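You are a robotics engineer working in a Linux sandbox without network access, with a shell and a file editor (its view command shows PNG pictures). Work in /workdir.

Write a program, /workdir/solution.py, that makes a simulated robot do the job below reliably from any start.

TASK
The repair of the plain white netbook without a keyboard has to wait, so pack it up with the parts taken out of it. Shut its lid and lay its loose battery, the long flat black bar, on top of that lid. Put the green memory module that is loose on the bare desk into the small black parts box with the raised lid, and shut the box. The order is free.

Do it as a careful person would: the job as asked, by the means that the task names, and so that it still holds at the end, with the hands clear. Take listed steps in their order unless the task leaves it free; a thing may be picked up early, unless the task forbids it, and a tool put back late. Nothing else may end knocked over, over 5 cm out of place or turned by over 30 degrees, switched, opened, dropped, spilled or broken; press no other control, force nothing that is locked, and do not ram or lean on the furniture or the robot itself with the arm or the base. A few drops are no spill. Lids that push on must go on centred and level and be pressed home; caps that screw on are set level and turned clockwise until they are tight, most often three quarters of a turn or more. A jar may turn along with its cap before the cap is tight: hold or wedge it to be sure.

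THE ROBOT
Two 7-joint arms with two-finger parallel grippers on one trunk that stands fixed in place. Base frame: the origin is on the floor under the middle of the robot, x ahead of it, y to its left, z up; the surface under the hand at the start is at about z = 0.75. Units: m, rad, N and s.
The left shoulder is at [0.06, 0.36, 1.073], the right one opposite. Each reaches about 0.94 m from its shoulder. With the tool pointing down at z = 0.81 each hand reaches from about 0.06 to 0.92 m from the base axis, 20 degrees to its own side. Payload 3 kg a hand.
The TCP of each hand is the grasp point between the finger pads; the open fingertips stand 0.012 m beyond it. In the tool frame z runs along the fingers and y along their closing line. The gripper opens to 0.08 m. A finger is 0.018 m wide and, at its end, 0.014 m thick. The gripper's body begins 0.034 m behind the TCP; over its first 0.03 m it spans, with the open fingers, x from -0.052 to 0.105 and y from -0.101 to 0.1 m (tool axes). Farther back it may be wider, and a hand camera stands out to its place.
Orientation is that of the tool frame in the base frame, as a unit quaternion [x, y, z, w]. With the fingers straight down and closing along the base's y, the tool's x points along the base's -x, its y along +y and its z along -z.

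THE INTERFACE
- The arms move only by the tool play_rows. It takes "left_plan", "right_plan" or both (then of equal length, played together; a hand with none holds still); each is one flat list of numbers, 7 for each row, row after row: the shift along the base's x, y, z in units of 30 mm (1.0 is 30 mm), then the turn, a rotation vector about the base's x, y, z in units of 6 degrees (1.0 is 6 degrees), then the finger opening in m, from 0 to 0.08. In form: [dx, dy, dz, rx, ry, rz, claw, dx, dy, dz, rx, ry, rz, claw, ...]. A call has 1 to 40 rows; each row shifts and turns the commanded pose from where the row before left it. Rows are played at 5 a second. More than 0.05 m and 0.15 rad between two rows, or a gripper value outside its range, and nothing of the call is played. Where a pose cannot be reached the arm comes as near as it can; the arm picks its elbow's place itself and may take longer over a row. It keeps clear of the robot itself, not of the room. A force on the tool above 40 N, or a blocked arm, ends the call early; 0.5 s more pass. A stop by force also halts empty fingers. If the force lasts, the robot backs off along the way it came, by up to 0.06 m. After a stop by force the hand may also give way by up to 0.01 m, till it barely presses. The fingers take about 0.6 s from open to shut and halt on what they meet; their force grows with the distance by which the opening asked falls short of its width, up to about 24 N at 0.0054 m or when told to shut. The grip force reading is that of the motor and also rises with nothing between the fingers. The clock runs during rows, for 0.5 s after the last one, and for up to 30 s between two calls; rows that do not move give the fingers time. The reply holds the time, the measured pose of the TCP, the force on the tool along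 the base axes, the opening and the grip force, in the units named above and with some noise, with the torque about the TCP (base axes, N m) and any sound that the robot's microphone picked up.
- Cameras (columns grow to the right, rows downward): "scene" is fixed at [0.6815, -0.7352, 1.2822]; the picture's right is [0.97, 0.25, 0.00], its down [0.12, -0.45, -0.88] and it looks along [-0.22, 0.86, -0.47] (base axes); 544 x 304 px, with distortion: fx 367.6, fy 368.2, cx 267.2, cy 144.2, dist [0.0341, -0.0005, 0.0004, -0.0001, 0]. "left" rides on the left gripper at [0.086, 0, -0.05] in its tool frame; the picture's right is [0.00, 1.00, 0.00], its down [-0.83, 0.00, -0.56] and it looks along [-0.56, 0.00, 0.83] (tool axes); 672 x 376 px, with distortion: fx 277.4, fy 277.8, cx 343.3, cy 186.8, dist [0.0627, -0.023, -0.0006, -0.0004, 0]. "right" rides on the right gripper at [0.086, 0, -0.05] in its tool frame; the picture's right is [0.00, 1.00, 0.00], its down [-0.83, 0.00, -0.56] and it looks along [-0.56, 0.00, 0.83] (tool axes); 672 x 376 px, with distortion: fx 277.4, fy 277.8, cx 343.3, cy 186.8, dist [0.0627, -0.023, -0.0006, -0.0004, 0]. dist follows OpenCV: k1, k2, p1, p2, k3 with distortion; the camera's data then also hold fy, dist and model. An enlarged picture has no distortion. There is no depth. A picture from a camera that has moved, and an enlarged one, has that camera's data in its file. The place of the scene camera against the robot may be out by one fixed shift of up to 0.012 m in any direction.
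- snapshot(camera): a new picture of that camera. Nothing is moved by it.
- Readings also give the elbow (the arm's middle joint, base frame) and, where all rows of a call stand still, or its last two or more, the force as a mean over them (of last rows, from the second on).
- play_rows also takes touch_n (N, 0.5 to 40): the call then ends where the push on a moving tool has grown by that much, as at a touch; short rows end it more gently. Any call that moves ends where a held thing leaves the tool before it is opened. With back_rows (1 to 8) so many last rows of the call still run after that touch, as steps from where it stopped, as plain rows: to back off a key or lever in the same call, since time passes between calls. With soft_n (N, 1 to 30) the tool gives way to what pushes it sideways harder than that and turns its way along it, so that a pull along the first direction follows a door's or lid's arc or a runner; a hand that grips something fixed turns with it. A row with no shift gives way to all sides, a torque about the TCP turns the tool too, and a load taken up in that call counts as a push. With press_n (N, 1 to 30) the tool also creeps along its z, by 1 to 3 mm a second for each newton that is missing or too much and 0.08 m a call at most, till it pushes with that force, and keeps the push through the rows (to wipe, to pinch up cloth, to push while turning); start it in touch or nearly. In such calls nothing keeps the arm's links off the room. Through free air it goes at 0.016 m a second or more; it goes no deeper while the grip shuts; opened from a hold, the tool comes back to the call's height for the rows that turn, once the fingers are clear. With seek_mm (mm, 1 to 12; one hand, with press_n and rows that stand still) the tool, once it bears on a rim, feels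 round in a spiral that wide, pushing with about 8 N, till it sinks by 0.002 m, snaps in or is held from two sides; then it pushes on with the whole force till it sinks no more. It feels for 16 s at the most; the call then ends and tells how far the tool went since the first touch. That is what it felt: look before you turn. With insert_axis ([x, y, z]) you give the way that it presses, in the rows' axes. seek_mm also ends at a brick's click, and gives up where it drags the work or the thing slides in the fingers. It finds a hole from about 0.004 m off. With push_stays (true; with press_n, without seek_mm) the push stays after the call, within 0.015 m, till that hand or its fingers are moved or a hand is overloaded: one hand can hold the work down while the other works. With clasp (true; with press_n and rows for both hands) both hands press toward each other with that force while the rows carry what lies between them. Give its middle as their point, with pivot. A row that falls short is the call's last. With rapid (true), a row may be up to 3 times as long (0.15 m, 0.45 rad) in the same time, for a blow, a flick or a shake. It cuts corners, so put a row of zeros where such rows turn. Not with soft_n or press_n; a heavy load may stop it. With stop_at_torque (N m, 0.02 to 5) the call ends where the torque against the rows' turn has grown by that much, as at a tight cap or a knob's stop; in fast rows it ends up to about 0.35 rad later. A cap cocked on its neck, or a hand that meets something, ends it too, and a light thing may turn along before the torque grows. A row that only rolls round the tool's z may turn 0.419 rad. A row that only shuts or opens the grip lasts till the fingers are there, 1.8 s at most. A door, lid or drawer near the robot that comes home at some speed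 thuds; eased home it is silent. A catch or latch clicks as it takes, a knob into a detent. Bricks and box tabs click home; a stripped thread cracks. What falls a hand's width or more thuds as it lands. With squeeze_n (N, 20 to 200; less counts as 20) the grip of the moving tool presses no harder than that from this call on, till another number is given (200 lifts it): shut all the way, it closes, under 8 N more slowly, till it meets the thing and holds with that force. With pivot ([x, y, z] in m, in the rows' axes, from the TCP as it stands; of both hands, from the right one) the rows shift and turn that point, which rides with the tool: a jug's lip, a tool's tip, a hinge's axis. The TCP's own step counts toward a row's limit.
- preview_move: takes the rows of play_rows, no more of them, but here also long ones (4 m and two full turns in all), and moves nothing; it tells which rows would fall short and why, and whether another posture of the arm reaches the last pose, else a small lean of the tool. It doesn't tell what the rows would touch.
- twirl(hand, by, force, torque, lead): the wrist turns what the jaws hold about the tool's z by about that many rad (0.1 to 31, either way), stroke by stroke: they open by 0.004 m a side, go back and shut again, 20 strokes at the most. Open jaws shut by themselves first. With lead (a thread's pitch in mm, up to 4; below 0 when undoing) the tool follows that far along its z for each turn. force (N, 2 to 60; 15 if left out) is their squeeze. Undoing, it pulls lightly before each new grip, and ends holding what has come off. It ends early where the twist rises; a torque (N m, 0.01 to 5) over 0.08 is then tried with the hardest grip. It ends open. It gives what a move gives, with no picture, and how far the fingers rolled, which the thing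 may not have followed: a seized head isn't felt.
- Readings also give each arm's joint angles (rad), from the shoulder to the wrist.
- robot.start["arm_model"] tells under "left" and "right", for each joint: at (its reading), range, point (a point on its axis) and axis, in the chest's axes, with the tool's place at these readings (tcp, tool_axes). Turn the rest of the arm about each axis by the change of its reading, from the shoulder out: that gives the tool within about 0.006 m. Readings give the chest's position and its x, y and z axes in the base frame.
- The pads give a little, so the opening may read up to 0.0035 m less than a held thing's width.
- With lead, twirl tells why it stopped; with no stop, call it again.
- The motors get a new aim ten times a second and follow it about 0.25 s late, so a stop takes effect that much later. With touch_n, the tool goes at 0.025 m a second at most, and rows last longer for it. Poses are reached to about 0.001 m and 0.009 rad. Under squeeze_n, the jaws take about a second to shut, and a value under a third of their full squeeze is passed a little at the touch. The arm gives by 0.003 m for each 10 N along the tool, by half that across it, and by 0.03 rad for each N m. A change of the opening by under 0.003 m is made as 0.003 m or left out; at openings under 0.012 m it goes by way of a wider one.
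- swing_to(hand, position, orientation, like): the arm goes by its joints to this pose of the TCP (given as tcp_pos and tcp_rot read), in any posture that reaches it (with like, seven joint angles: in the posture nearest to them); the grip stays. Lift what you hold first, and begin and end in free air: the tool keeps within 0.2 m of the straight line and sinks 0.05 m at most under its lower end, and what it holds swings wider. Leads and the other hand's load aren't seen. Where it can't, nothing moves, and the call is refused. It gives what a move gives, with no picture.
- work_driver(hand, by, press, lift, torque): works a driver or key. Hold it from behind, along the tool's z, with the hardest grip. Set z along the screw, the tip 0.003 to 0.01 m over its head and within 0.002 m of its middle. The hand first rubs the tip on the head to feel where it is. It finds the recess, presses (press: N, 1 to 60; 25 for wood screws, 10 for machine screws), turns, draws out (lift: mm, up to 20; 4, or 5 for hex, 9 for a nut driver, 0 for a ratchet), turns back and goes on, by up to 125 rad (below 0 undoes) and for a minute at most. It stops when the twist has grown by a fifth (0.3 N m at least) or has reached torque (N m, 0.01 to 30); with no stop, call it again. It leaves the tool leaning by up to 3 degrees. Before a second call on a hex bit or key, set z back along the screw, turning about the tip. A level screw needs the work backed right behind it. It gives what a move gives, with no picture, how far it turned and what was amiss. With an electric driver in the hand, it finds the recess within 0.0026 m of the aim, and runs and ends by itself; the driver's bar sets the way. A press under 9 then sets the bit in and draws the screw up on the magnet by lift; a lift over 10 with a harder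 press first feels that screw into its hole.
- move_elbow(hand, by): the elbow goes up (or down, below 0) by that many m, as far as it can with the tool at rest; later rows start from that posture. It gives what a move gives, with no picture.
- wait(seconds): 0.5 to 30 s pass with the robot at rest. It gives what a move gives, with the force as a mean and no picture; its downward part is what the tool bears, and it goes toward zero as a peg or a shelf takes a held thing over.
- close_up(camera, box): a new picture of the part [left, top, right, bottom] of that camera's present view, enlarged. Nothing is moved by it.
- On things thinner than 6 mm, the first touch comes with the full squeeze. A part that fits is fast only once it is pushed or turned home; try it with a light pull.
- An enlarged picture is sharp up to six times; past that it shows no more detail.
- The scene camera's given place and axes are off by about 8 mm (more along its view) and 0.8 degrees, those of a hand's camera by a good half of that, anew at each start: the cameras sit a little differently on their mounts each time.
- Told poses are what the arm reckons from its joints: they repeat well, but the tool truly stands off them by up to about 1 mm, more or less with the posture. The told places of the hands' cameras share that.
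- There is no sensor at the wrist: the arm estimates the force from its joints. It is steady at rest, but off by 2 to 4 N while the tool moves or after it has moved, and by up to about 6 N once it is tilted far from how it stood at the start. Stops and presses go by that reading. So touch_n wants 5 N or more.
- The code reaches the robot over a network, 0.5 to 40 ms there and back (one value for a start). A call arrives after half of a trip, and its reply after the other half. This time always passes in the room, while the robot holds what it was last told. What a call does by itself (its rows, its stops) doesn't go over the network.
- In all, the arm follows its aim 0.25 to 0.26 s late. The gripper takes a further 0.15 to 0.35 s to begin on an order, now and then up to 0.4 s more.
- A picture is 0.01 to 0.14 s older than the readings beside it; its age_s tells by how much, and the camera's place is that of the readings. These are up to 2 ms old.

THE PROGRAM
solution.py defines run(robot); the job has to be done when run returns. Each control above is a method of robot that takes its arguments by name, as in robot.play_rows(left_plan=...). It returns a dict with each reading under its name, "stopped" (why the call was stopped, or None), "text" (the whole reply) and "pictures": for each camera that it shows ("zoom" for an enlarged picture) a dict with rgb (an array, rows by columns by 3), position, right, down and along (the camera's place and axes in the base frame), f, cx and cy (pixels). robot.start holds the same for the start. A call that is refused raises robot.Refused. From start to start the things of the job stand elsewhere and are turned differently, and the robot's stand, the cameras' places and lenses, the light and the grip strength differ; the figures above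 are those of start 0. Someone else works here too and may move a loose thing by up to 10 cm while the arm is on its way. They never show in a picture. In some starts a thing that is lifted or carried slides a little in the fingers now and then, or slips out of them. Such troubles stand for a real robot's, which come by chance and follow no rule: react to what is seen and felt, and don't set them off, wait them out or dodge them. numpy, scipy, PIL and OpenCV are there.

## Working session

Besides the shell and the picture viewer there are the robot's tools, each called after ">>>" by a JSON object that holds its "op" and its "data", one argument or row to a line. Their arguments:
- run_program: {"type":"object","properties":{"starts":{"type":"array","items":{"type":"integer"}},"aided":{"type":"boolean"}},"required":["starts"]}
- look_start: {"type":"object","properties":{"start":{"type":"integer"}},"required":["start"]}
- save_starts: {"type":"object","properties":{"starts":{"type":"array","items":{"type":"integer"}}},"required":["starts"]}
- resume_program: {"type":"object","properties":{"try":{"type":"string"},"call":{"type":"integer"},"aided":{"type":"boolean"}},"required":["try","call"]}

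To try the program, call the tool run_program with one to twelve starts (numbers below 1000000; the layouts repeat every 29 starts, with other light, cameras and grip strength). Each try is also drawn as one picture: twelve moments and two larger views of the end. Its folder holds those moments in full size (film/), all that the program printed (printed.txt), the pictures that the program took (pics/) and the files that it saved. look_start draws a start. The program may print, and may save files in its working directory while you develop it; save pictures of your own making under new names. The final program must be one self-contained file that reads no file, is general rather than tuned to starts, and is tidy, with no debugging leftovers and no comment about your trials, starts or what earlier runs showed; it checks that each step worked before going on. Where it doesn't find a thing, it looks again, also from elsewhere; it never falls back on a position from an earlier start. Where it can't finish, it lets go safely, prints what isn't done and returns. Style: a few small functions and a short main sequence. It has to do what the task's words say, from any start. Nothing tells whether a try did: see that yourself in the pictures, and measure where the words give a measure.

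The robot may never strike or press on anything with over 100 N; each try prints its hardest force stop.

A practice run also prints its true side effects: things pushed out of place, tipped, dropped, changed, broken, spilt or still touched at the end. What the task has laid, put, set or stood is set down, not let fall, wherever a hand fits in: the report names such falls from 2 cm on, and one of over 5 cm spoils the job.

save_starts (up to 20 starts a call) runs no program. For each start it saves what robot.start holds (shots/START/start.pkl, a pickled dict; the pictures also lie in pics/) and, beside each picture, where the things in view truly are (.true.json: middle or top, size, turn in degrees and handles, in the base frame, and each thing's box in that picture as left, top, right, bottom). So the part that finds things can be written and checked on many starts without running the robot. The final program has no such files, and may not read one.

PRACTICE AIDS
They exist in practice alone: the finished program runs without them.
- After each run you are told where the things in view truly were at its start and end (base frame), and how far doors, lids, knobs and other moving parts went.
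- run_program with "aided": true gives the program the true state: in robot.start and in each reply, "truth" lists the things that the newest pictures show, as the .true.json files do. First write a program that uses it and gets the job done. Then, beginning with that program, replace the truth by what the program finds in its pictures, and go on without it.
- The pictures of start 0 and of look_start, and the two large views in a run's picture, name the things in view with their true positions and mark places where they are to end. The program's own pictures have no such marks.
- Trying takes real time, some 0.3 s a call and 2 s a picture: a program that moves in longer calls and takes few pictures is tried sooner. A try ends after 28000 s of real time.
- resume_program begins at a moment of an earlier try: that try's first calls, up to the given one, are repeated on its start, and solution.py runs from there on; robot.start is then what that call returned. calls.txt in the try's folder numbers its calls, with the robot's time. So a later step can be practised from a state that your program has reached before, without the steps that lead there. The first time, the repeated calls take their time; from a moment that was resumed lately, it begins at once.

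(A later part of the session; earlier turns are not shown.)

>>> {"op": "run_program", "data": {
  "starts": [298,308,317,302,310,316,300,295,311,291,292,307]
}}

```text
start 298: the program ran to its end; ended at 622 s after 203 calls; force stops 0; side effects: none; picture: runs/013_start298/film.png
truly, at the start (base frame, m): plain netbook lid middle [0.498, 0.272, 0.843], turned to 134.3 degrees (shut 0.0, open 115.0); netbook battery middle [0.6, -0.225, 0.759], turned 0.0 degrees; plain netbook middle [0.37, 0.202, 0.761], turned -61.0 degrees; memory module middle [0.39, -0.15, 0.752], turned -90.0 degrees; parts box middle [0.848, -0.02, 0.767], turned 45.0 degrees; parts box lid middle [0.801, 0.028, 0.835], turned to 99.0 degrees (shut 0.0, open 105.0); volume dial middle [0.728, 0.322, 0.869], turned to 60.0 degrees (shut 0.0, open 240.0); mode switch middle [0.755, 0.329, 0.866], slid to 0.0 (shut 0.0, open 0.018); disc lid middle [0.739, 0.232, 0.865], turned to -0.0 degrees (shut 0.0, open 80.0); tuning dial middle [0.728, 0.142, 0.869], turned to 60.0 degrees (shut 0.0, open 240.0); stickered netbook lid middle [0.548, -0.032, 0.782], turned to -0.0 degrees (shut 0.0, open 115.0); cross bit middle [0.63, -0.265, 0.758], turned -90.0 degrees; wire loop middle [0.738, -0.159, 0.752], turned -90.0 degrees; stickered netbook top cover middle [0.543, -0.033, 0.765], turned -80.0 degrees; play button middle [0.756, 0.144, 0.863], slid to -0.0 (shut 0.0, open 0.002); carrying handle middle [0.804, 0.232, 0.85], turned to -0.0 degrees (shut 0.0, open 90.0)
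truly, at the end (base frame, m): plain netbook lid middle [0.368, 0.2, 0.783], turned to -0.0 degrees (shut 0.0, open 115.0); netbook battery middle [0.367, 0.199, 0.797], turned 139.0 degrees; plain netbook middle [0.368, 0.2, 0.761], turned -61.0 degrees; memory module middle [0.417, -0.097, 0.752], turned -93.0 degrees; parts box middle [0.848, -0.02, 0.767], turned 45.0 degrees; parts box lid middle [0.801, 0.028, 0.835], turned to 99.0 degrees (shut 0.0, open 105.0); toothbrush middle [0.442, -0.533, 0.756], turned 21.0 degrees; dusting brush middle [0.418, -0.481, 0.756], turned 23.0 degrees; long flat screwdriver middle [0.484, -0.566, 0.763], turned 30.0 degrees; screw tin middle [0.443, -0.286, 0.764], turned -90.0 degrees; charging plug middle [0.636, -0.46, 0.756], turned 8.0 degrees; spare netbook keyboard middle [0.385, -0.78, 0.752], turned -86.0 degrees
truly, parts that move: plain netbook lid turns from 0 (shut) to 115 (open) degrees: 134.3 at the start, -0 to 134.3 on the way, -0 at the end; parts box lid turns from 0 (shut) to 105 (open) degrees: 99 at the start, 99 to 99 on the way, 99 at the end; volume dial turns from 0 (shut) to 240 (open) degrees: 60 at the start, 60 to 60 on the way, 60 at the end; mode switch slides from 0 (shut) to 18 (open) mm: 0 at the start, 0 to 0 on the way, 0 at the end; disc lid turns from 0 (shut) to 80 (open) degrees: -0 at the start, -0 to -0 on the way, -0 at the end; tuning dial turns from 0 (shut) to 240 (open) degrees: 60 at the start, 60 to 60 on the way, 60 at the end; stickered netbook lid turns from 0 (shut) to 115 (open) degrees: -0 at the start, -0 to -0 on the way, -0 at the end; play button slides from 0 (shut) to 2 (open) mm: -0 at the start, -0 to -0 on the way, -0 at the end
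Setback: the netbook seems to have moved
Setback: the grip missed the memory module
Setback: the grip missed the memory module
Setback: the grip missed the memory module
Setback: the left arm fell short
Setback: the left arm fell short
Setback: the left arm fell short
Setback: the left arm fell short
Setback: the left arm fell short
Not done: put the memory module into the box
Not done: shut the box

start 308: the program ran to its end; ended at 426 s after 130 calls; force stops 0; side effects: none; picture: runs/013_start308/film.png
truly, at the start (base frame, m): plain netbook lid middle [0.448, 0.272, 0.843], turned to 134.3 degrees (shut 0.0, open 115.0); netbook battery middle [0.55, -0.225, 0.759], turned 0.0 degrees; plain netbook middle [0.32, 0.202, 0.761], turned -61.0 degrees; memory module middle [0.34, -0.15, 0.752], turned -90.0 degrees; parts box middle [0.84, -0.063, 0.767], turned 165.0 degrees; parts box lid middle [0.819, -0.131, 0.836], turned to 104.4 degrees (shut 0.0, open 105.0); volume dial middle [0.678, 0.322, 0.869], turned to 60.0 degrees (shut 0.0, open 240.0); mode switch middle [0.705, 0.329, 0.866], slid to 0.0 (shut 0.0, open 0.018); disc lid middle [0.689, 0.232, 0.865], turned to -0.0 degrees (shut 0.0, open 80.0); tuning dial middle [0.678, 0.142, 0.869], turned to 60.0 degrees (shut 0.0, open 240.0); play button middle [0.706, 0.144, 0.863], slid to -0.0 (shut 0.0, open 0.002); power supply switch middle [0.721, -0.397, 0.837], turned to -12.0 degrees (shut -12.0, open 12.0); carrying handle middle [0.754, 0.232, 0.85], turned to -0.0 degrees (shut 0.0, open 90.0); cd radio middle [0.682, 0.232, 0.806], turned -90.0 degrees; cross bit middle [0.58, -0.265, 0.758], turned -90.0 degrees; precision screwdriver middle [0.58, -0.334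, 0.761], turned -90.0 degrees
truly, at the end (base frame, m): plain netbook lid middle [0.318, 0.2, 0.783], turned to -0.0 degrees (shut 0.0, open 115.0); netbook battery middle [0.318, 0.2, 0.797], turned 118.0 degrees; plain netbook middle [0.318, 0.2, 0.761], turned -62.0 degrees; memory module middle [0.85, -0.067, 0.761], turned 91.0 degrees; parts box middle [0.836, -0.063, 0.767], turned 163.0 degrees; parts box lid middle [0.835, -0.063, 0.785], turned to -0.0 degrees (shut 0.0, open 105.0); toothbrush middle [0.392, -0.533, 0.756], turned 21.0 degrees; dusting brush middle [0.368, -0.481, 0.756], turned 23.0 degrees; long flat screwdriver middle [0.434, -0.566, 0.763], turned 30.0 degrees; charging plug middle [0.586, -0.46, 0.756], turned 8.0 degrees; screw tin middle [0.393, -0.286, 0.764], turned -90.0 degrees; volume dial middle [0.678, 0.322, 0.869], turned to 60.0 degrees (shut 0.0, open 240.0); precision screwdriver middle [0.58, -0.337, 0.761], turned -90.0 degrees; voltage dial middle [0.723, -0.472, 0.842], turned to 0.0 degrees (shut 0.0, open 240.0); spare netbook keyboard middle [0.335, -0.78, 0.752], turned -86.0 degrees; power supply switch middle [0.721, -0.397, 0.837], turned to -12.0 degrees (shut -12.0, open 12.0)
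truly, parts that move: plain netbook lid turns from 0 (shut) to 115 (open) degrees: 134.3 at the start, -0 to 134.3 on the way, -0 at the end; parts box lid turns from 0 (shut) to 105 (open) degrees: 104.4 at the start, -0 to 104.4 on the way, -0 at the end; volume dial turns from 0 (shut) to 240 (open) degrees: 60 at the start, 60 to 60 on the way, 60 at the end; mode switch slides from 0 (shut) to 18 (open) mm: 0 at the start, 0 to 0 on the way, 0 at the end; disc lid turns from 0 (shut) to 80 (open) degrees: -0 at the start, -0 to -0 on the way, -0 at the end; tuning dial turns from 0 (shut) to 240 (open) degrees: 60 at the start, 60 to 60 on the way, 60 at the end; play button slides from 0 (shut) to 2 (open) mm: -0 at the start, -0 to -0 on the way, -0 at the end; power supply switch turns from -12 (shut) to 12 (open) degrees: -12 at the start, -12 to -12 on the way, -12 at the end

start 317: the program ran to its end; ended at 610 s after 190 calls; force stops 0; side effects: none; picture: runs/013_start317/film.png
truly, at the start (base frame, m): plain netbook lid middle [0.448, 0.272, 0.843], turned to 134.3 degrees (shut 0.0, open 115.0); netbook battery middle [0.55, -0.225, 0.759], turned 0.0 degrees; plain netbook middle [0.32, 0.202, 0.761], turned -61.0 degrees; memory module middle [0.34, -0.15, 0.752], turned -90.0 degrees; parts box middle [0.81, -0.062, 0.767], turned 157.0 degrees; parts box lid middle [0.783, -0.123, 0.836], turned to 99.9 degrees (shut 0.0, open 105.0); volume dial middle [0.678, 0.322, 0.869], turned to 60.0 degrees (shut 0.0, open 240.0); mode switch middle [0.705, 0.329, 0.866], slid to 0.0 (shut 0.0, open 0.018); disc lid middle [0.689, 0.232, 0.865], turned to -0.0 degrees (shut 0.0, open 80.0); tuning dial middle [0.678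, 0.142, 0.869], turned to 60.0 degrees (shut 0.0, open 240.0); play button middle [0.706, 0.144, 0.863], slid to -0.0 (shut 0.0, open 0.002); cross bit middle [0.58, -0.265, 0.758], turned -90.0 degrees; power supply switch middle [0.721, -0.397, 0.837], turned to -12.0 degrees (shut -12.0, open 12.0); carrying handle middle [0.754, 0.232, 0.85], turned to -0.0 degrees (shut 0.0, open 90.0); cd radio middle [0.682, 0.232, 0.806], turned -90.0 degrees; precision screwdriver middle [0.58, -0.334, 0.761], turned -90.0 degrees
truly, at the end (base frame, m): plain netbook lid middle [0.318, 0.2, 0.783], turned to -0.0 degrees (shut 0.0, open 115.0); netbook battery middle [0.316, 0.201, 0.797], turned 119.0 degrees; plain netbook middle [0.319, 0.2, 0.761], turned -62.0 degrees; memory module middle [0.822, -0.06, 0.761], turned -113.0 degrees; parts box middle [0.806, -0.059, 0.767], turned 156.0 degrees; parts box lid middle [0.806, -0.059, 0.784], turned to -0.0 degrees (shut 0.0, open 105.0); toothbrush middle [0.392, -0.533, 0.756], turned 21.0 degrees; dusting brush middle [0.368, -0.481, 0.756], turned 23.0 degrees; long flat screwdriver middle [0.434, -0.566, 0.763], turned 30.0 degrees; charging plug middle [0.586, -0.46, 0.756], turned 8.0 degrees; screw tin middle [0.393, -0.286, 0.764], turned -90.0 degrees; volume dial middle [0.678, 0.322, 0.869], turned to 60.0 degrees (shut 0.0, open 240.0); precision screwdriver middle [0.58, -0.338, 0.761], turned -91.0 degrees; voltage dial middle [0.723, -0.472, 0.842], turned to 0.0 degrees (shut 0.0, open 240.0); spare netbook keyboard middle [0.335, -0.78, 0.752], turned -86.0 degrees; power supply switch middle [0.721, -0.397, 0.837], turned to -12.0 degrees (shut -12.0, open 12.0)
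truly, parts that move: plain netbook lid turns from 0 (shut) to 115 (open) degrees: 134.3 at the start, -0 to 134.3 on the way, -0 at the end; parts box lid turns from 0 (shut) to 105 (open) degrees: 99.9 at the start, -0 to 99.9 on the way, -0 at the end; volume dial turns from 0 (shut) to 240 (open) degrees: 60 at the start, 60 to 60 on the way, 60 at the end; mode switch slides from 0 (shut) to 18 (open) mm: 0 at the start, 0 to 0 on the way, 0 at the end; disc lid turns from 0 (shut) to 80 (open) degrees: -0 at the start, -0 to -0 on the way, -0 at the end; tuning dial turns from 0 (shut) to 240 (open) degrees: 60 at the start, 60 to 60 on the way, 60 at the end; play button slides from 0 (shut) to 2 (open) mm: -0 at the start, -0 to -0 on the way, -0 at the end; power supply switch turns from -12 (shut) to 12 (open) degrees: -12 at the start, -12 to -12 on the way, -12 at the end
Setback: the right arm stopped: stopped in row 8 (right hand): the held thing left the tool; the commanded pose is now the measured one
Setback: the right arm stopped: stopped in row 14 (right hand): the held thing left the tool; the commanded pose is now the measured one

start 302: the program ran to its end; ended at 533 s after 163 calls; force stops 0; side effects: none; picture: runs/013_start302/film.png
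truly, at the start (base frame, m): plain netbook lid middle [0.448, 0.272, 0.843], turned to 134.3 degrees (shut 0.0, open 115.0); netbook battery middle [0.55, -0.225, 0.759], turned 0.0 degrees; plain netbook middle [0.32, 0.202, 0.761], turned -61.0 degrees; memory module middle [0.34, -0.15, 0.752], turned -90.0 degrees; parts box middle [0.777, -0.043, 0.765], turned -84.0 degrees; parts box lid middle [0.843, -0.037, 0.835], turned to 100.0 degrees (shut 0.0, open 105.0); volume dial middle [0.678, 0.322, 0.869], turned to 60.0 degrees (shut 0.0, open 240.0); disc lid middle [0.689, 0.232, 0.865], turned to -0.0 degrees (shut 0.0, open 80.0); mode switch middle [0.705, 0.329, 0.866], slid to 0.0 (shut 0.0, open 0.018); tuning dial middle [0.678, 0.142, 0.869], turned to 60.0 degrees (shut 0.0, open 240.0); power supply switch middle [0.721, -0.397, 0.837], turned to -12.0 degrees (shut -12.0, open 12.0); play button middle [0.706, 0.144, 0.863], slid to -0.0 (shut 0.0, open 0.002); cd radio middle [0.682, 0.232, 0.806], turned -90.0 degrees; carrying handle middle [0.754, 0.232, 0.85], turned to -0.0 degrees (shut 0.0, open 90.0); bench power supply middle [0.755, -0.362, 0.792], turned -91.0 degrees; plain netbook power button middle [0.428, 0.139, 0.776], slid to -0.0 (shut 0.0, open 0.001)
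truly, at the end (base frame, m): plain netbook lid middle [0.318, 0.2, 0.783], turned to -0.0 degrees (shut 0.0, open 115.0); netbook battery middle [0.316, 0.199, 0.797], turned 139.0 degrees; plain netbook middle [0.318, 0.2, 0.761], turned -62.0 degrees; memory module middle [0.777, -0.043, 0.759], turned -175.0 degrees; parts box middle [0.778, -0.043, 0.765], turned -85.0 degrees; parts box lid middle [0.778, -0.043, 0.783], turned to -0.0 degrees (shut 0.0, open 105.0); toothbrush middle [0.392, -0.533, 0.756], turned 21.0 degrees; dusting brush middle [0.368, -0.481, 0.756], turned 23.0 degrees; long flat screwdriver middle [0.434, -0.566, 0.763], turned 30.0 degrees; touchpad connector strip middle [0.374, 0.434, 0.75], turned -38.0 degrees; charging plug middle [0.586, -0.46, 0.756], turned 8.0 degrees; screw tin middle [0.393, -0.286, 0.764], turned -90.0 degrees; volume dial middle [0.678, 0.322, 0.869], turned to 60.0 degrees (shut 0.0, open 240.0); precision screwdriver middle [0.58, -0.336, 0.761], turned -90.0 degrees; voltage dial middle [0.723, -0.472, 0.842], turned to 0.0 degrees (shut 0.0, open 240.0); spare netbook keyboard middle [0.335, -0.78, 0.752], turned -86.0 degrees
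truly, parts that move: plain netbook lid turns from 0 (shut) to 115 (open) degrees: 134.3 at the start, -0 to 134.3 on the way, -0 at the end; parts box lid turns from 0 (shut) to 105 (open) degrees: 100 at the start, -0 to 100 on the way, -0 at the end; volume dial turns from 0 (shut) to 240 (open) degrees: 60 at the start, 60 to 60 on the way, 60 at the end; disc lid turns from 0 (shut) to 80 (open) degrees: -0 at the start, -0 to -0 on the way, -0 at the end; mode switch slides from 0 (shut) to 18 (open) mm: 0 at the start, 0 to 0 on the way, 0 at the end; tuning dial turns from 0 (shut) to 240 (open) degrees: 60 at the start, 60 to 60 on the way, 60 at the end; power supply switch turns from -12 (shut) to 12 (open) degrees: -12 at the start, -12 to -12 on the way, -12 at the end; play button slides from 0 (shut) to 2 (open) mm: -0 at the start, -0 to -0 on the way, -0 at the end
Setback: the netbook seems to have moved

start 310: the program ran to its end; ended at 466 s after 140 calls; force stops 0; side effects: none; picture: runs/013_start310/film.png
truly, at the start (base frame, m): plain netbook lid middle [0.498, 0.322, 0.843], turned to 134.3 degrees (shut 0.0, open 115.0); netbook battery middle [0.6, -0.175, 0.759], turned 0.0 degrees; plain netbook middle [0.37, 0.252, 0.761], turned -61.0 degrees; memory module middle [0.39, -0.1, 0.752], turned -90.0 degrees; parts box middle [0.795, 0.04, 0.765], turned -170.0 degrees; parts box lid middle [0.807, -0.025, 0.835], turned to 100.0 degrees (shut 0.0, open 105.0); volume dial middle [0.728, 0.372, 0.869], turned to 60.0 degrees (shut 0.0, open 240.0); disc lid middle [0.739, 0.282, 0.865], turned to -0.0 degrees (shut 0.0, open 80.0); tuning dial middle [0.728, 0.192, 0.869], turned to 60.0 degrees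 (shut 0.0, open 240.0); mode switch middle [0.755, 0.379, 0.866], slid to 0.0 (shut 0.0, open 0.018); play button middle [0.756, 0.194, 0.863], slid to -0.0 (shut 0.0, open 0.002); stickered netbook lid middle [0.548, 0.018, 0.782], turned to -0.0 degrees (shut 0.0, open 115.0); stickered netbook top cover middle [0.543, 0.017, 0.765], turned -80.0 degrees; carrying handle middle [0.804, 0.282, 0.85], turned to -0.0 degrees (shut 0.0, open 90.0); cd radio middle [0.732, 0.282, 0.806], turned -90.0 degrees; stickered netbook middle [0.555, 0.019, 0.762], turned -80.0 degrees
truly, at the end (base frame, m): plain netbook lid middle [0.367, 0.25, 0.783], turned to -0.0 degrees (shut 0.0, open 115.0); plain netbook middle [0.368, 0.25, 0.761], turned -62.0 degrees; memory module middle [0.801, 0.039, 0.759], turned -100.0 degrees; parts box middle [0.795, 0.041, 0.765], turned -170.0 degrees; parts box lid middle [0.795, 0.041, 0.783], turned to -0.0 degrees (shut 0.0, open 105.0); toothbrush middle [0.442, -0.483, 0.756], turned 21.0 degrees; dusting brush middle [0.418, -0.431, 0.756], turned 23.0 degrees; long flat screwdriver middle [0.484, -0.516, 0.763], turned 30.0 degrees; spare netbook keyboard middle [0.385, -0.73, 0.752], turned -86.0 degrees; plain netbook top cover middle [0.363, 0.247, 0.765], turned -62.0 degrees; charging plug middle [0.636, -0.41, 0.756], turned 8.0 degrees; volume dial middle [0.728, 0.372, 0.869], turned to 60.0 degrees (shut 0.0, open 240.0); carton flap middle [0.631, -0.793, 0.848], turned to -0.0 degrees (shut 0.0, open 120.0); screw tin middle [0.443, -0.236, 0.764], turned -90.0 degrees
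truly, parts that move: plain netbook lid turns from 0 (shut) to 115 (open) degrees: 134.3 at the start, -0 to 134.3 on the way, -0 at the end; parts box lid turns from 0 (shut) to 105 (open) degrees: 100 at the start, -0 to 100 on the way, -0 at the end; volume dial turns from 0 (shut) to 240 (open) degrees: 60 at the start, 60 to 60 on the way, 60 at the end; disc lid turns from 0 (shut) to 80 (open) degrees: -0 at the start, -0 to -0 on the way, -0 at the end; tuning dial turns from 0 (shut) to 240 (open) degrees: 60 at the start, 60 to 60 on the way, 60 at the end; mode switch slides from 0 (shut) to 18 (open) mm: 0 at the start, 0 to 0 on the way, 0 at the end; play button slides from 0 (shut) to 2 (open) mm: -0 at the start, -0 to -0 on the way, -0 at the end; stickered netbook lid turns from 0 (shut) to 115 (open) degrees: -0 at the start, -0 to -0 on the way, -0 at the end
Setback: the netbook seems to have moved

start 316: the program ran to its end; ended at 1090 s after 356 calls; force stops 0; side effects: none; picture: runs/013_start316/film.png
truly, at the start (base frame, m): plain netbook lid middle [0.448, 0.272, 0.843], turned to 134.3 degrees (shut 0.0, open 115.0); netbook battery middle [0.55, -0.225, 0.759], turned 0.0 degrees; plain netbook middle [0.32, 0.202, 0.761], turned -61.0 degrees; memory module middle [0.34, -0.15, 0.752], turned -90.0 degrees; parts box middle [0.837, -0.055, 0.767], turned -132.0 degrees; parts box lid middle [0.887, -0.102, 0.838], turned to 104.0 degrees (shut 0.0, open 105.0); volume dial middle [0.678, 0.322, 0.869], turned to 60.0 degrees (shut 0.0, open 240.0); disc lid middle [0.689, 0.232, 0.865], turned to -0.0 degrees (shut 0.0, open 80.0); mode switch middle [0.705, 0.329, 0.866], slid to 0.0 (shut 0.0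, open 0.018); tuning dial middle [0.678, 0.142, 0.869], turned to 60.0 degrees (shut 0.0, open 240.0); power supply switch middle [0.721, -0.397, 0.837], turned to -12.0 degrees (shut -12.0, open 12.0); play button middle [0.706, 0.144, 0.863], slid to -0.0 (shut 0.0, open 0.002); precision screwdriver middle [0.58, -0.334, 0.761], turned -90.0 degrees; plain netbook power button middle [0.428, 0.139, 0.776], slid to -0.0 (shut 0.0, open 0.001); cd radio middle [0.682, 0.232, 0.806], turned -90.0 degrees; voltage dial middle [0.723, -0.472, 0.842], turned to 0.0 degrees (shut 0.0, open 240.0)
truly, at the end (base frame, m): plain netbook lid middle [0.318, 0.2, 0.783], turned to -0.0 degrees (shut 0.0, open 115.0); netbook battery middle [0.317, 0.202, 0.797], turned 119.0 degrees; plain netbook middle [0.318, 0.2, 0.761], turned -62.0 degrees; memory module middle [0.842, -0.049, 0.761], turned -46.0 degrees; parts box middle [0.836, -0.054, 0.767], turned -135.0 degrees; parts box lid middle [0.835, -0.054, 0.785], turned to -0.0 degrees (shut 0.0, open 105.0); toothbrush middle [0.392, -0.533, 0.756], turned 21.0 degrees; dusting brush middle [0.368, -0.481, 0.756], turned 23.0 degrees; long flat screwdriver middle [0.434, -0.566, 0.763], turned 30.0 degrees; charging plug middle [0.586, -0.46, 0.756], turned 8.0 degrees; screw tin middle [0.393, -0.286, 0.764], turned -90.0 degrees; precision screwdriver middle [0.58, -0.347, 0.761], turned -91.0 degrees; voltage dial middle [0.723, -0.472, 0.842], turned to 0.0 degrees (shut 0.0, open 240.0); spare netbook keyboard middle [0.335, -0.78, 0.752], turned -86.0 degrees; power supply switch middle [0.721, -0.397, 0.837], turned to -12.0 degrees (shut -12.0, open 12.0)
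truly, parts that move: plain netbook lid turns from 0 (shut) to 115 (open) degrees: 134.3 at the start, -0 to 134.3 on the way, -0 at the end; parts box lid turns from 0 (shut) to 105 (open) degrees: 104 at the start, -0 to 104.2 on the way, -0 at the end; volume dial turns from 0 (shut) to 240 (open) degrees: 60 at the start, 60 to 60 on the way, 60 at the end; disc lid turns from 0 (shut) to 80 (open) degrees: -0 at the start, -0 to -0 on the way, -0 at the end; mode switch slides from 0 (shut) to 18 (open) mm: 0 at the start, 0 to 0 on the way, 0 at the end; tuning dial turns from 0 (shut) to 240 (open) degrees: 60 at the start, 60 to 60 on the way, 60 at the end; power supply switch turns from -12 (shut) to 12 (open) degrees: -12 at the start, -12 to -12 on the way, -12 at the end; play button slides from 0 (shut) to 2 (open) mm: -0 at the start, -0 to -0 on the way, -0 at the end
Setback: the right arm stopped: stopped in row 4 (right hand): the held thing left the tool; the commanded pose is now the measured one
Setback: the netbook seems to have moved
Setback: the right arm stopped: stopped in row 5 (right hand): the held thing left the tool; the commanded pose is now the measured one
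Setback: the battery seems to have moved
Setback: the memory module seems to have moved
Setback: the right arm stopped: stopped in row 23 (right hand): the held thing left the tool; the commanded pose is now the measured one
Setback: the memory module seems to have moved

start 300: the program ran to its end; ended at 551 s after 172 calls; force stops 0; side effects: none; picture: runs/013_start300/film.png
truly, at the start (base frame, m): plain netbook lid middle [0.448, 0.272, 0.843], turned to 134.3 degrees (shut 0.0, open 115.0); netbook battery middle [0.55, -0.225, 0.759], turned 0.0 degrees; plain netbook middle [0.32, 0.202, 0.761], turned -61.0 degrees; memory module middle [0.34, -0.15, 0.752], turned -90.0 degrees; parts box middle [0.817, -0.021, 0.767], turned -127.0 degrees; parts box lid middle [0.868, -0.061, 0.838], turned to 100.0 degrees (shut 0.0, open 105.0); disc lid middle [0.689, 0.232, 0.865], turned to -0.0 degrees (shut 0.0, open 80.0); volume dial middle [0.678, 0.322, 0.869], turned to 60.0 degrees (shut 0.0, open 240.0); tuning dial middle [0.678, 0.142, 0.869], turned to 60.0 degrees (shut 0.0, open 240.0); mode switch middle [0.705, 0.329, 0.866], slid to 0.0 (shut 0.0, open 0.018); play button middle [0.706, 0.144, 0.863], slid to -0.0 (shut 0.0, open 0.002); cd radio middle [0.682, 0.232, 0.806], turned -90.0 degrees; carrying handle middle [0.754, 0.232, 0.85], turned to -0.0 degrees (shut 0.0, open 90.0); power supply switch middle [0.721, -0.396, 0.837], turned to -12.0 degrees (shut -12.0, open 12.0); voltage dial middle [0.723, -0.471, 0.842], turned to 0.0 degrees (shut 0.0, open 240.0); bench power supply middle [0.755, -0.362, 0.792], turned -91.0 degrees
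truly, at the end (base frame, m): plain netbook lid middle [0.318, 0.2, 0.783], turned to -0.0 degrees (shut 0.0, open 115.0); netbook battery middle [0.316, 0.199, 0.797], turned 139.0 degrees; plain netbook middle [0.318, 0.2, 0.761], turned -62.0 degrees; memory module middle [0.819, -0.014, 0.76], turned 143.0 degrees; parts box middle [0.815, -0.022, 0.767], turned -125.0 degrees; parts box lid middle [0.815, -0.021, 0.784], turned to -0.0 degrees (shut 0.0, open 105.0); toothbrush middle [0.392, -0.533, 0.756], turned 21.0 degrees; dusting brush middle [0.368, -0.481, 0.756], turned 23.0 degrees; long flat screwdriver middle [0.434, -0.566, 0.763], turned 30.0 degrees; charging plug middle [0.586, -0.46, 0.756], turned 8.0 degrees; screw tin middle [0.393, -0.285, 0.764], turned -90.0 degrees; volume dial middle [0.678, 0.322, 0.869], turned to 60.0 degrees (shut 0.0, open 240.0); precision screwdriver middle [0.58, -0.336, 0.761], turned -90.0 degrees; voltage dial middle [0.723, -0.471, 0.842], turned to 0.0 degrees (shut 0.0, open 240.0); spare netbook keyboard middle [0.335, -0.78, 0.752], turned -86.0 degrees; power supply switch middle [0.721, -0.396, 0.837], turned to -12.0 degrees (shut -12.0, open 12.0)
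truly, parts that move: plain netbook lid turns from 0 (shut) to 115 (open) degrees: 134.3 at the start, -0 to 134.3 on the way, -0 at the end; parts box lid turns from 0 (shut) to 105 (open) degrees: 100 at the start, -0 to 100.4 on the way, -0 at the end; disc lid turns from 0 (shut) to 80 (open) degrees: -0 at the start, -0 to -0 on the way, -0 at the end; volume dial turns from 0 (shut) to 240 (open) degrees: 60 at the start, 60 to 60 on the way, 60 at the end; tuning dial turns from 0 (shut) to 240 (open) degrees: 60 at the start, 60 to 60 on the way, 60 at the end; mode switch slides from 0 (shut) to 18 (open) mm: 0 at the start, 0 to 0 on the way, 0 at the end; play button slides from 0 (shut) to 2 (open) mm: -0 at the start, -0 to -0 on the way, -0 at the end; carrying handle turns from 0 (shut) to 90 (open) degrees: -0 at the start, -0 to -0 on the way, -0 at the end
Setback: the netbook seems to have moved
Setback: the grip missed the memory module

start 295: the program ran to its end; ended at 759 s after 242 calls; force stops 0; side effects: none; picture: runs/013_start295/film.png
truly, at the start (base frame, m): plain netbook lid middle [0.448, 0.272, 0.843], turned to 134.3 degrees (shut 0.0, open 115.0); netbook battery middle [0.55, -0.225, 0.759], turned 0.0 degrees; plain netbook middle [0.32, 0.202, 0.761], turned -61.0 degrees; memory module middle [0.34, -0.15, 0.752], turned -90.0 degrees; parts box middle [0.738, -0.014, 0.765], turned -67.0 degrees; parts box lid middle [0.799, 0.012, 0.835], turned to 100.0 degrees (shut 0.0, open 105.0); volume dial middle [0.678, 0.322, 0.869], turned to 60.0 degrees (shut 0.0, open 240.0); disc lid middle [0.689, 0.232, 0.865], turned to -0.0 degrees (shut 0.0, open 80.0); mode switch middle [0.705,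 0.329, 0.866], slid to 0.0 (shut 0.0, open 0.018); tuning dial middle [0.678, 0.142, 0.869], turned to 60.0 degrees (shut 0.0, open 240.0); play button middle [0.706, 0.144, 0.863], slid to -0.0 (shut 0.0, open 0.002); carrying handle middle [0.754, 0.232, 0.85], turned to -0.0 degrees (shut 0.0, open 90.0); cd radio middle [0.682, 0.232, 0.806], turned -90.0 degrees; stickered netbook lid middle [0.498, -0.032, 0.782], turned to -0.0 degrees (shut 0.0, open 115.0); stickered netbook top cover middle [0.493, -0.033, 0.765], turned -80.0 degrees; stickered netbook middle [0.505, -0.031, 0.762], turned -80.0 degrees
truly, at the end (base frame, m): plain netbook lid middle [0.318, 0.2, 0.783], turned to -0.0 degrees (shut 0.0, open 115.0); netbook battery middle [0.316, 0.201, 0.797], turned 139.0 degrees; plain netbook middle [0.318, 0.2, 0.761], turned -61.0 degrees; parts box middle [0.742, -0.014, 0.765], turned -67.0 degrees; parts box lid middle [0.742, -0.014, 0.783], turned to -0.0 degrees (shut 0.0, open 105.0); toothbrush middle [0.392, -0.533, 0.756], turned 21.0 degrees; dusting brush middle [0.368, -0.481, 0.756], turned 23.0 degrees; long flat screwdriver middle [0.434, -0.566, 0.763], turned 30.0 degrees; charging plug middle [0.586, -0.46, 0.756], turned 8.0 degrees; screw tin middle [0.393, -0.286, 0.764], turned -90.0 degrees; volume dial middle [0.678, 0.322, 0.869], turned to 60.0 degrees (shut 0.0, open 240.0); precision screwdriver middle [0.58, -0.335, 0.761], turned -90.0 degrees; voltage dial middle [0.723, -0.472, 0.842], turned to 0.0 degrees (shut 0.0, open 240.0); spare netbook keyboard middle [0.335, -0.78, 0.752], turned -86.0 degrees; power supply switch middle [0.721, -0.397, 0.837], turned to -12.0 degrees (shut -12.0, open 12.0)
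truly, parts that move: plain netbook lid turns from 0 (shut) to 115 (open) degrees: 134.3 at the start, -0 to 134.3 on the way, -0 at the end; parts box lid turns from 0 (shut) to 105 (open) degrees: 100 at the start, -0 to 100.6 on the way, -0 at the end; volume dial turns from 0 (shut) to 240 (open) degrees: 60 at the start, 60 to 60 on the way, 60 at the end; disc lid turns from 0 (shut) to 80 (open) degrees: -0 at the start, -0 to -0 on the way, -0 at the end; mode switch slides from 0 (shut) to 18 (open) mm: 0 at the start, 0 to 0 on the way, 0 at the end; tuning dial turns from 0 (shut) to 240 (open) degrees: 60 at the start, 60 to 60 on the way, 60 at the end; play button slides from 0 (shut) to 2 (open) mm: -0 at the start, -0 to -0 on the way, -0 at the end; carrying handle turns from 0 (shut) to 90 (open) degrees: -0 at the start, -0 to -0 on the way, -0 at the end
Setback: something is in the way of the memory module
Setback: the left arm stopped: stopped in row 6 (left hand): the held thing left the tool; the commanded pose is now the measured one
Setback: the grip missed the memory module

start 311: the program ran to its end; ended at 823 s after 260 calls; force stops 0; side effects: none; picture: runs/013_start311/film.png
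truly, at the start (base frame, m): plain netbook lid middle [0.548, 0.272, 0.843], turned to 134.3 degrees (shut 0.0, open 115.0); netbook battery middle [0.65, -0.225, 0.759], turned 0.0 degrees; plain netbook middle [0.42, 0.202, 0.761], turned -61.0 degrees; memory module middle [0.44, -0.15, 0.752], turned -90.0 degrees; parts box middle [0.845, -0.001, 0.765], turned -11.0 degrees; parts box lid middle [0.857, 0.064, 0.835], turned to 100.0 degrees (shut 0.0, open 105.0); plain netbook top cover middle [0.415, 0.199, 0.765], turned -61.0 degrees; stickered netbook lid middle [0.598, -0.032, 0.782], turned to -0.0 degrees (shut 0.0, open 115.0); stickered netbook top cover middle [0.593, -0.033, 0.765], turned -80.0 degrees; plain netbook power button middle [0.528, 0.139, 0.776], slid to -0.0 (shut 0.0, open 0.001); cross bit middle [0.68, -0.265, 0.758], turned -90.0 degrees; stickered netbook middle [0.605, -0.031, 0.762], turned -80.0 degrees; stickered netbook right touchpad button middle [0.509, -0.069, 0.775], slid to -0.0 (shut 0.0, open 0.001); plain netbook left touchpad button middle [0.335, 0.178, 0.775], slid to -0.0 (shut 0.0, open 0.001); volume dial middle [0.778, 0.322, 0.869], turned to 60.0 degrees (shut 0.0, open 240.0); wire loop middle [0.788, -0.159, 0.752], turned -90.0 degrees
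truly, at the end (base frame, m): plain netbook lid middle [0.418, 0.201, 0.783], turned to -0.0 degrees (shut 0.0, open 115.0); netbook battery middle [0.42, 0.202, 0.797], turned 119.0 degrees; plain netbook middle [0.418, 0.201, 0.761], turned -61.0 degrees; memory module middle [0.848, -0.002, 0.759], turned -98.0 degrees; parts box middle [0.838, 0.0, 0.765], turned -9.0 degrees; parts box lid middle [0.838, 0.0, 0.783], turned to -0.0 degrees (shut 0.0, open 105.0); toothbrush middle [0.492, -0.533, 0.756], turned 21.0 degrees; dusting brush middle [0.468, -0.481, 0.756], turned 23.0 degrees; long flat screwdriver middle [0.534, -0.566, 0.763], turned 30.0 degrees; screw tin middle [0.493, -0.286, 0.764], turned -90.0 degrees; spare netbook keyboard middle [0.435, -0.78, 0.752], turned -86.0 degrees
truly, parts that move: plain netbook lid turns from 0 (shut) to 115 (open) degrees: 134.3 at the start, -0 to 134.3 on the way, -0 at the end; parts box lid turns from 0 (shut) to 105 (open) degrees: 100 at the start, -0 to 100.1 on the way, -0 at the end; stickered netbook lid turns from 0 (shut) to 115 (open) degrees: -0 at the start, -0 to -0 on the way, -0 at the end; plain netbook power button slides from 0 (shut) to 1 (open) mm: -0 at the start, -0 to -0 on the way, -0 at the end; stickered netbook right touchpad button slides from 0 (shut) to 1 (open) mm: -0 at the start, -0 to -0 on the way, -0 at the end; plain netbook left touchpad button slides from 0 (shut) to 1 (open) mm: -0 at the start, -0 to -0 on the way, -0 at the end; volume dial turns from 0 (shut) to 240 (open) degrees: 60 at the start, 60 to 60 on the way, 60 at the end; plain netbook right touchpad button slides from 0 (shut) to 1 (open) mm: -0 at the start, -0 to -0 on the way, -0 at the end
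Setback: the netbook seems to have moved
Setback: the right arm stopped: stopped in row 6 (right hand): the held thing left the tool; the commanded pose is now the measured one
Setback: something is in the way of the memory module
Setback: the right arm stopped: stopped in row 4 (right hand): the held thing left the tool; the commanded pose is now the measured one
Setback: the left arm stopped: stopped in row 16 (left hand): the force on the tool changed by as much as was asked; the commanded pose now lies on the row's line, as far along as the tool got

start 291: the program ran to its end; ended at 625 s after 196 calls; force stops 0; side effects: none; picture: runs/013_start291/film.png
truly, at the start (base frame, m): plain netbook lid middle [0.448, 0.322, 0.843], turned to 134.3 degrees (shut 0.0, open 115.0); netbook battery middle [0.55, -0.175, 0.759], turned 0.0 degrees; plain netbook middle [0.32, 0.252, 0.761], turned -61.0 degrees; memory module middle [0.34, -0.1, 0.752], turned -90.0 degrees; parts box middle [0.811, 0.061, 0.768], turned 3.0 degrees; parts box lid middle [0.804, 0.127, 0.838], turned to 100.0 degrees (shut 0.0, open 105.0); volume dial middle [0.678, 0.372, 0.869], turned to 60.0 degrees (shut 0.0, open 240.0); disc lid middle [0.689, 0.282, 0.865], turned to -0.0 degrees (shut 0.0, open 80.0); mode switch middle [0.705, 0.379, 0.866], slid to 0.0 (shut 0.0, open 0.018); tuning dial middle [0.678, 0.192, 0.869], turned to 60.0 degrees (shut 0.0, open 240.0); play button middle [0.706, 0.194, 0.863], slid to -0.0 (shut 0.0, open 0.002); cd radio middle [0.682, 0.282, 0.806], turned -90.0 degrees; cross bit middle [0.58, -0.215, 0.758], turned -90.0 degrees; carrying handle middle [0.754, 0.282, 0.85], turned to -0.0 degrees (shut 0.0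, open 90.0); power supply switch middle [0.721, -0.347, 0.837], turned to -12.0 degrees (shut -12.0, open 12.0); precision screwdriver middle [0.58, -0.284, 0.761], turned -90.0 degrees
truly, at the end (base frame, m): plain netbook lid middle [0.318, 0.25, 0.783], turned to -0.0 degrees (shut 0.0, open 115.0); netbook battery middle [0.314, 0.249, 0.797], turned 139.0 degrees; plain netbook middle [0.318, 0.25, 0.761], turned -62.0 degrees; parts box middle [0.808, 0.06, 0.768], turned 2.0 degrees; parts box lid middle [0.807, 0.06, 0.786], turned to -0.0 degrees (shut 0.0, open 105.0); toothbrush middle [0.392, -0.483, 0.756], turned 21.0 degrees; long flat screwdriver middle [0.434, -0.516, 0.763], turned 30.0 degrees; dusting brush middle [0.368, -0.431, 0.756], turned 23.0 degrees; volume dial middle [0.678, 0.372, 0.869], turned to 60.0 degrees (shut 0.0, open 240.0); spare netbook keyboard middle [0.335, -0.73, 0.752], turned -86.0 degrees; charging plug middle [0.586, -0.41, 0.756], turned 8.0 degrees; carton flap middle [0.581, -0.793, 0.848], turned to -0.0 degrees (shut 0.0, open 120.0); plain netbook top cover middle [0.313, 0.248, 0.765], turned -62.0 degrees; voltage dial middle [0.723, -0.422, 0.842], turned to 0.0 degrees (shut 0.0, open 240.0); screw tin middle [0.393, -0.236, 0.764], turned -90.0 degrees; charging lead middle [0.665, -0.531, 0.753]
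truly, parts that move: plain netbook lid turns from 0 (shut) to 115 (open) degrees: 134.3 at the start, -0 to 134.3 on the way, -0 at the end; parts box lid turns from 0 (shut) to 105 (open) degrees: 100 at the start, -0 to 100 on the way, -0 at the end; volume dial turns from 0 (shut) to 240 (open) degrees: 60 at the start, 60 to 60 on the way, 60 at the end; disc lid turns from 0 (shut) to 80 (open) degrees: -0 at the start, -0 to -0 on the way, -0 at the end; mode switch slides from 0 (shut) to 18 (open) mm: 0 at the start, 0 to 0 on the way, 0 at the end; tuning dial turns from 0 (shut) to 240 (open) degrees: 60 at the start, 60 to 60 on the way, 60 at the end; play button slides from 0 (shut) to 2 (open) mm: -0 at the start, -0 to -0 on the way, -0 at the end; carrying handle turns from 0 (shut) to 90 (open) degrees: -0 at the start, -0 to -0 on the way, -0 at the end
Setback: the left arm stopped: stopped in row 24 (left hand): the held thing left the tool; the commanded pose is now the measured one

start 292: the program ran to its end; ended at 842 s after 252 calls; force stops 0; side effects: open netbook memory was dropped, not set down; memory module was let fall 15 cm into its place; picture: runs/013_start292/film.png
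truly, at the start (base frame, m): plain netbook lid middle [0.448, 0.272, 0.843], turned to 134.3 degrees (shut 0.0, open 115.0); netbook battery middle [0.55, -0.225, 0.759], turned 0.0 degrees; plain netbook middle [0.32, 0.202, 0.761], turned -61.0 degrees; memory module middle [0.34, -0.15, 0.752], turned -90.0 degrees; parts box middle [0.803, -0.073, 0.768], turned 138.0 degrees; parts box lid middle [0.752, -0.129, 0.832], turned to 104.5 degrees (shut 0.0, open 105.0); volume dial middle [0.678, 0.322, 0.869], turned to 60.0 degrees (shut 0.0, open 240.0); mode switch middle [0.705, 0.329, 0.866], slid to 0.0 (shut 0.0, open 0.018); disc lid middle [0.689, 0.232, 0.865], turned to -0.0 degrees (shut 0.0, open 80.0); carrying handle middle [0.754, 0.232, 0.85], turned to -0.0 degrees (shut 0.0, open 90.0); tuning dial middle [0.678, 0.142, 0.869], turned to 60.0 degrees (shut 0.0, open 240.0); cd radio middle [0.682, 0.232, 0.806], turned -90.0 degrees; play button middle [0.706, 0.144, 0.863], slid to -0.0 (shut 0.0, open 0.002); screw tin middle [0.393, -0.285, 0.764], turned -90.0 degrees; stickered netbook lid middle [0.498, -0.032, 0.782], turned to -0.0 degrees (shut 0.0, open 115.0); rubber pad middle [0.405, -0.314, 0.753], turned -5.0 degrees
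truly, at the end (base frame, m): plain netbook lid middle [0.318, 0.2, 0.783], turned to -0.0 degrees (shut 0.0, open 115.0); netbook battery middle [0.316, 0.198, 0.797], turned 119.0 degrees; plain netbook middle [0.318, 0.2, 0.761], turned -62.0 degrees; memory module middle [0.8, -0.103, 0.76], turned 160.0 degrees; parts box middle [0.801, -0.072, 0.768], turned 139.0 degrees; parts box lid middle [0.751, -0.128, 0.832], turned to 104.8 degrees (shut 0.0, open 105.0); toothbrush middle [0.392, -0.533, 0.756], turned 21.0 degrees; dusting brush middle [0.368, -0.481, 0.756], turned 23.0 degrees; long flat screwdriver middle [0.434, -0.566, 0.763], turned 30.0 degrees; touchpad connector strip middle [0.374, 0.434, 0.75], turned -38.0 degrees; charging plug middle [0.586, -0.46, 0.756], turned 8.0 degrees; screw tin middle [0.393, -0.285, 0.764], turned -90.0 degrees; volume dial middle [0.678, 0.322, 0.869], turned to 60.0 degrees (shut 0.0, open 240.0); precision screwdriver middle [0.58, -0.334, 0.761], turned -90.0 degrees; voltage dial middle [0.723, -0.471, 0.842], turned to 0.0 degrees (shut 0.0, open 240.0); spare netbook keyboard middle [0.335, -0.78, 0.752], turned -86.0 degrees
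truly, parts that move: plain netbook lid turns from 0 (shut) to 115 (open) degrees: 134.3 at the start, -0 to 134.3 on the way, -0 at the end; parts box lid turns from 0 (shut) to 105 (open) degrees: 104.5 at the start, 104.5 to 105 on the way, 104.8 at the end; volume dial turns from 0 (shut) to 240 (open) degrees: 60 at the start, 60 to 60 on the way, 60 at the end; mode switch slides from 0 (shut) to 18 (open) mm: 0 at the start, 0 to 0 on the way, 0 at the end; disc lid turns from 0 (shut) to 80 (open) degrees: -0 at the start, -0 to -0 on the way, -0 at the end; carrying handle turns from 0 (shut) to 90 (open) degrees: -0 at the start, -0 to -0 on the way, -0 at the end; tuning dial turns from 0 (shut) to 240 (open) degrees: 60 at the start, 60 to 60 on the way, 60 at the end; play button slides from 0 (shut) to 2 (open) mm: -0 at the start, -0 to -0 on the way, -0 at the end
Setback: the memory module seems to have moved
Setback: the right arm stopped: stopped in row 27 (right hand): the held thing left the tool; the commanded pose is now the measured one
Setback: the right arm stopped: stopped in row 13 (right hand): the force on the tool changed by as much as was asked; the commanded pose now lies on the row's line, as far along as the tool got
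Setback: the right arm stopped: stopped in row 13 (right hand): the force on the tool changed by as much as was asked; the commanded pose now lies on the row's line, as far along as the tool got
Setback: the right arm stopped: stopped in row 13 (right hand): the force on the tool changed by as much as was asked; the commanded pose now lies on the row's line, as far along as the tool got
Setback: the right arm stopped: stopped in row 13 (right hand): the force on the tool changed by as much as was asked; the commanded pose now lies on the row's line, as far along as the tool got
Setback: the right arm stopped: stopped in row 12 (right hand): the force on the tool changed by as much as was asked; the commanded pose now lies on the row's line, as far along as the tool got
Setback: the right arm stopped: stopped in row 12 (right hand): the force on the tool changed by as much as was asked; the commanded pose now lies on the row's line, as far along as the tool got
Not done: put the memory module into the box
Not done: shut the box

start 307: the program ran to its end; ended at 635 s after 194 calls; force stops 0; side effects: none; picture: runs/013_start307/film.png
truly, at the start (base frame, m): plain netbook lid middle [0.448, 0.322, 0.843], turned to 134.3 degrees (shut 0.0, open 115.0); netbook battery middle [0.55, -0.175, 0.759], turned 0.0 degrees; plain netbook middle [0.32, 0.252, 0.761], turned -61.0 degrees; memory module middle [0.34, -0.1, 0.752], turned -90.0 degrees; parts box middle [0.784, 0.017, 0.765], turned 98.0 degrees; parts box lid middle [0.729, 0.009, 0.836], turned to 89.0 degrees (shut 0.0, open 105.0); power supply switch middle [0.721, -0.347, 0.837], turned to -12.0 degrees (shut -12.0, open 12.0); cross bit middle [0.58, -0.215, 0.758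], turned -90.0 degrees; tuning dial middle [0.678, 0.192, 0.869], turned to 60.0 degrees (shut 0.0, open 240.0); wire loop middle [0.688, -0.108, 0.752], turned -90.0 degrees; disc lid middle [0.689, 0.282, 0.865], turned to -0.0 degrees (shut 0.0, open 80.0); precision screwdriver middle [0.58, -0.284, 0.761], turned -90.0 degrees; bench power supply middle [0.755, -0.312, 0.792], turned -91.0 degrees; volume dial middle [0.678, 0.372, 0.869], turned to 60.0 degrees (shut 0.0, open 240.0); voltage dial middle [0.723, -0.422, 0.842], turned to 0.0 degrees (shut 0.0, open 240.0); play button middle [0.706, 0.194, 0.863], slid to -0.0 (shut 0.0, open 0.002)
truly, at the end (base frame, m): plain netbook lid middle [0.318, 0.25, 0.783], turned to -0.0 degrees (shut 0.0, open 115.0); netbook battery middle [0.316, 0.25, 0.797], turned 118.0 degrees; plain netbook middle [0.318, 0.25, 0.761], turned -62.0 degrees; memory module middle [0.786, 0.014, 0.759], turned -173.0 degrees; parts box middle [0.782, 0.024, 0.765], turned 98.0 degrees; parts box lid middle [0.782, 0.024, 0.783], turned to -0.0 degrees (shut 0.0, open 105.0); toothbrush middle [0.392, -0.483, 0.756], turned 21.0 degrees; long flat screwdriver middle [0.434, -0.516, 0.763], turned 30.0 degrees; dusting brush middle [0.368, -0.431, 0.756], turned 23.0 degrees; spare netbook keyboard middle [0.335, -0.73, 0.752], turned -86.0 degrees; charging plug middle [0.586, -0.41, 0.756], turned 8.0 degrees; carton flap middle [0.581, -0.793, 0.848], turned to -0.0 degrees (shut 0.0, open 120.0); plain netbook top cover middle [0.314, 0.247, 0.765], turned -62.0 degrees; voltage dial middle [0.723, -0.422, 0.842], turned to 0.0 degrees (shut 0.0, open 240.0); screw tin middle [0.393, -0.236, 0.764], turned -90.0 degrees
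truly, parts that move: plain netbook lid turns from 0 (shut) to 115 (open) degrees: 134.3 at the start, -0 to 134.3 on the way, -0 at the end; parts box lid turns from 0 (shut) to 105 (open) degrees: 89 at the start, -0 to 89 on the way, -0 at the end; power supply switch turns from -12 (shut) to 12 (open) degrees: -12 at the start, -12 to -12 on the way, -12 at the end; tuning dial turns from 0 (shut) to 240 (open) degrees: 60 at the start, 60 to 60 on the way, 60 at the end; disc lid turns from 0 (shut) to 80 (open) degrees: -0 at the start, -0 to -0 on the way, -0 at the end; volume dial turns from 0 (shut) to 240 (open) degrees: 60 at the start, 60 to 60 on the way, 60 at the end; voltage dial turns from 0 (shut) to 240 (open) degrees: 0 at the start, 0 to 0 on the way, 0 at the end; play button slides from 0 (shut) to 2 (open) mm: -0 at the start, -0 to -0 on the way, -0 at the end
Setback: the left arm stopped: stopped in row 7 (left hand): the held thing left the tool; the commanded pose is now the measured one
Setback: the grip missed the memory module
```

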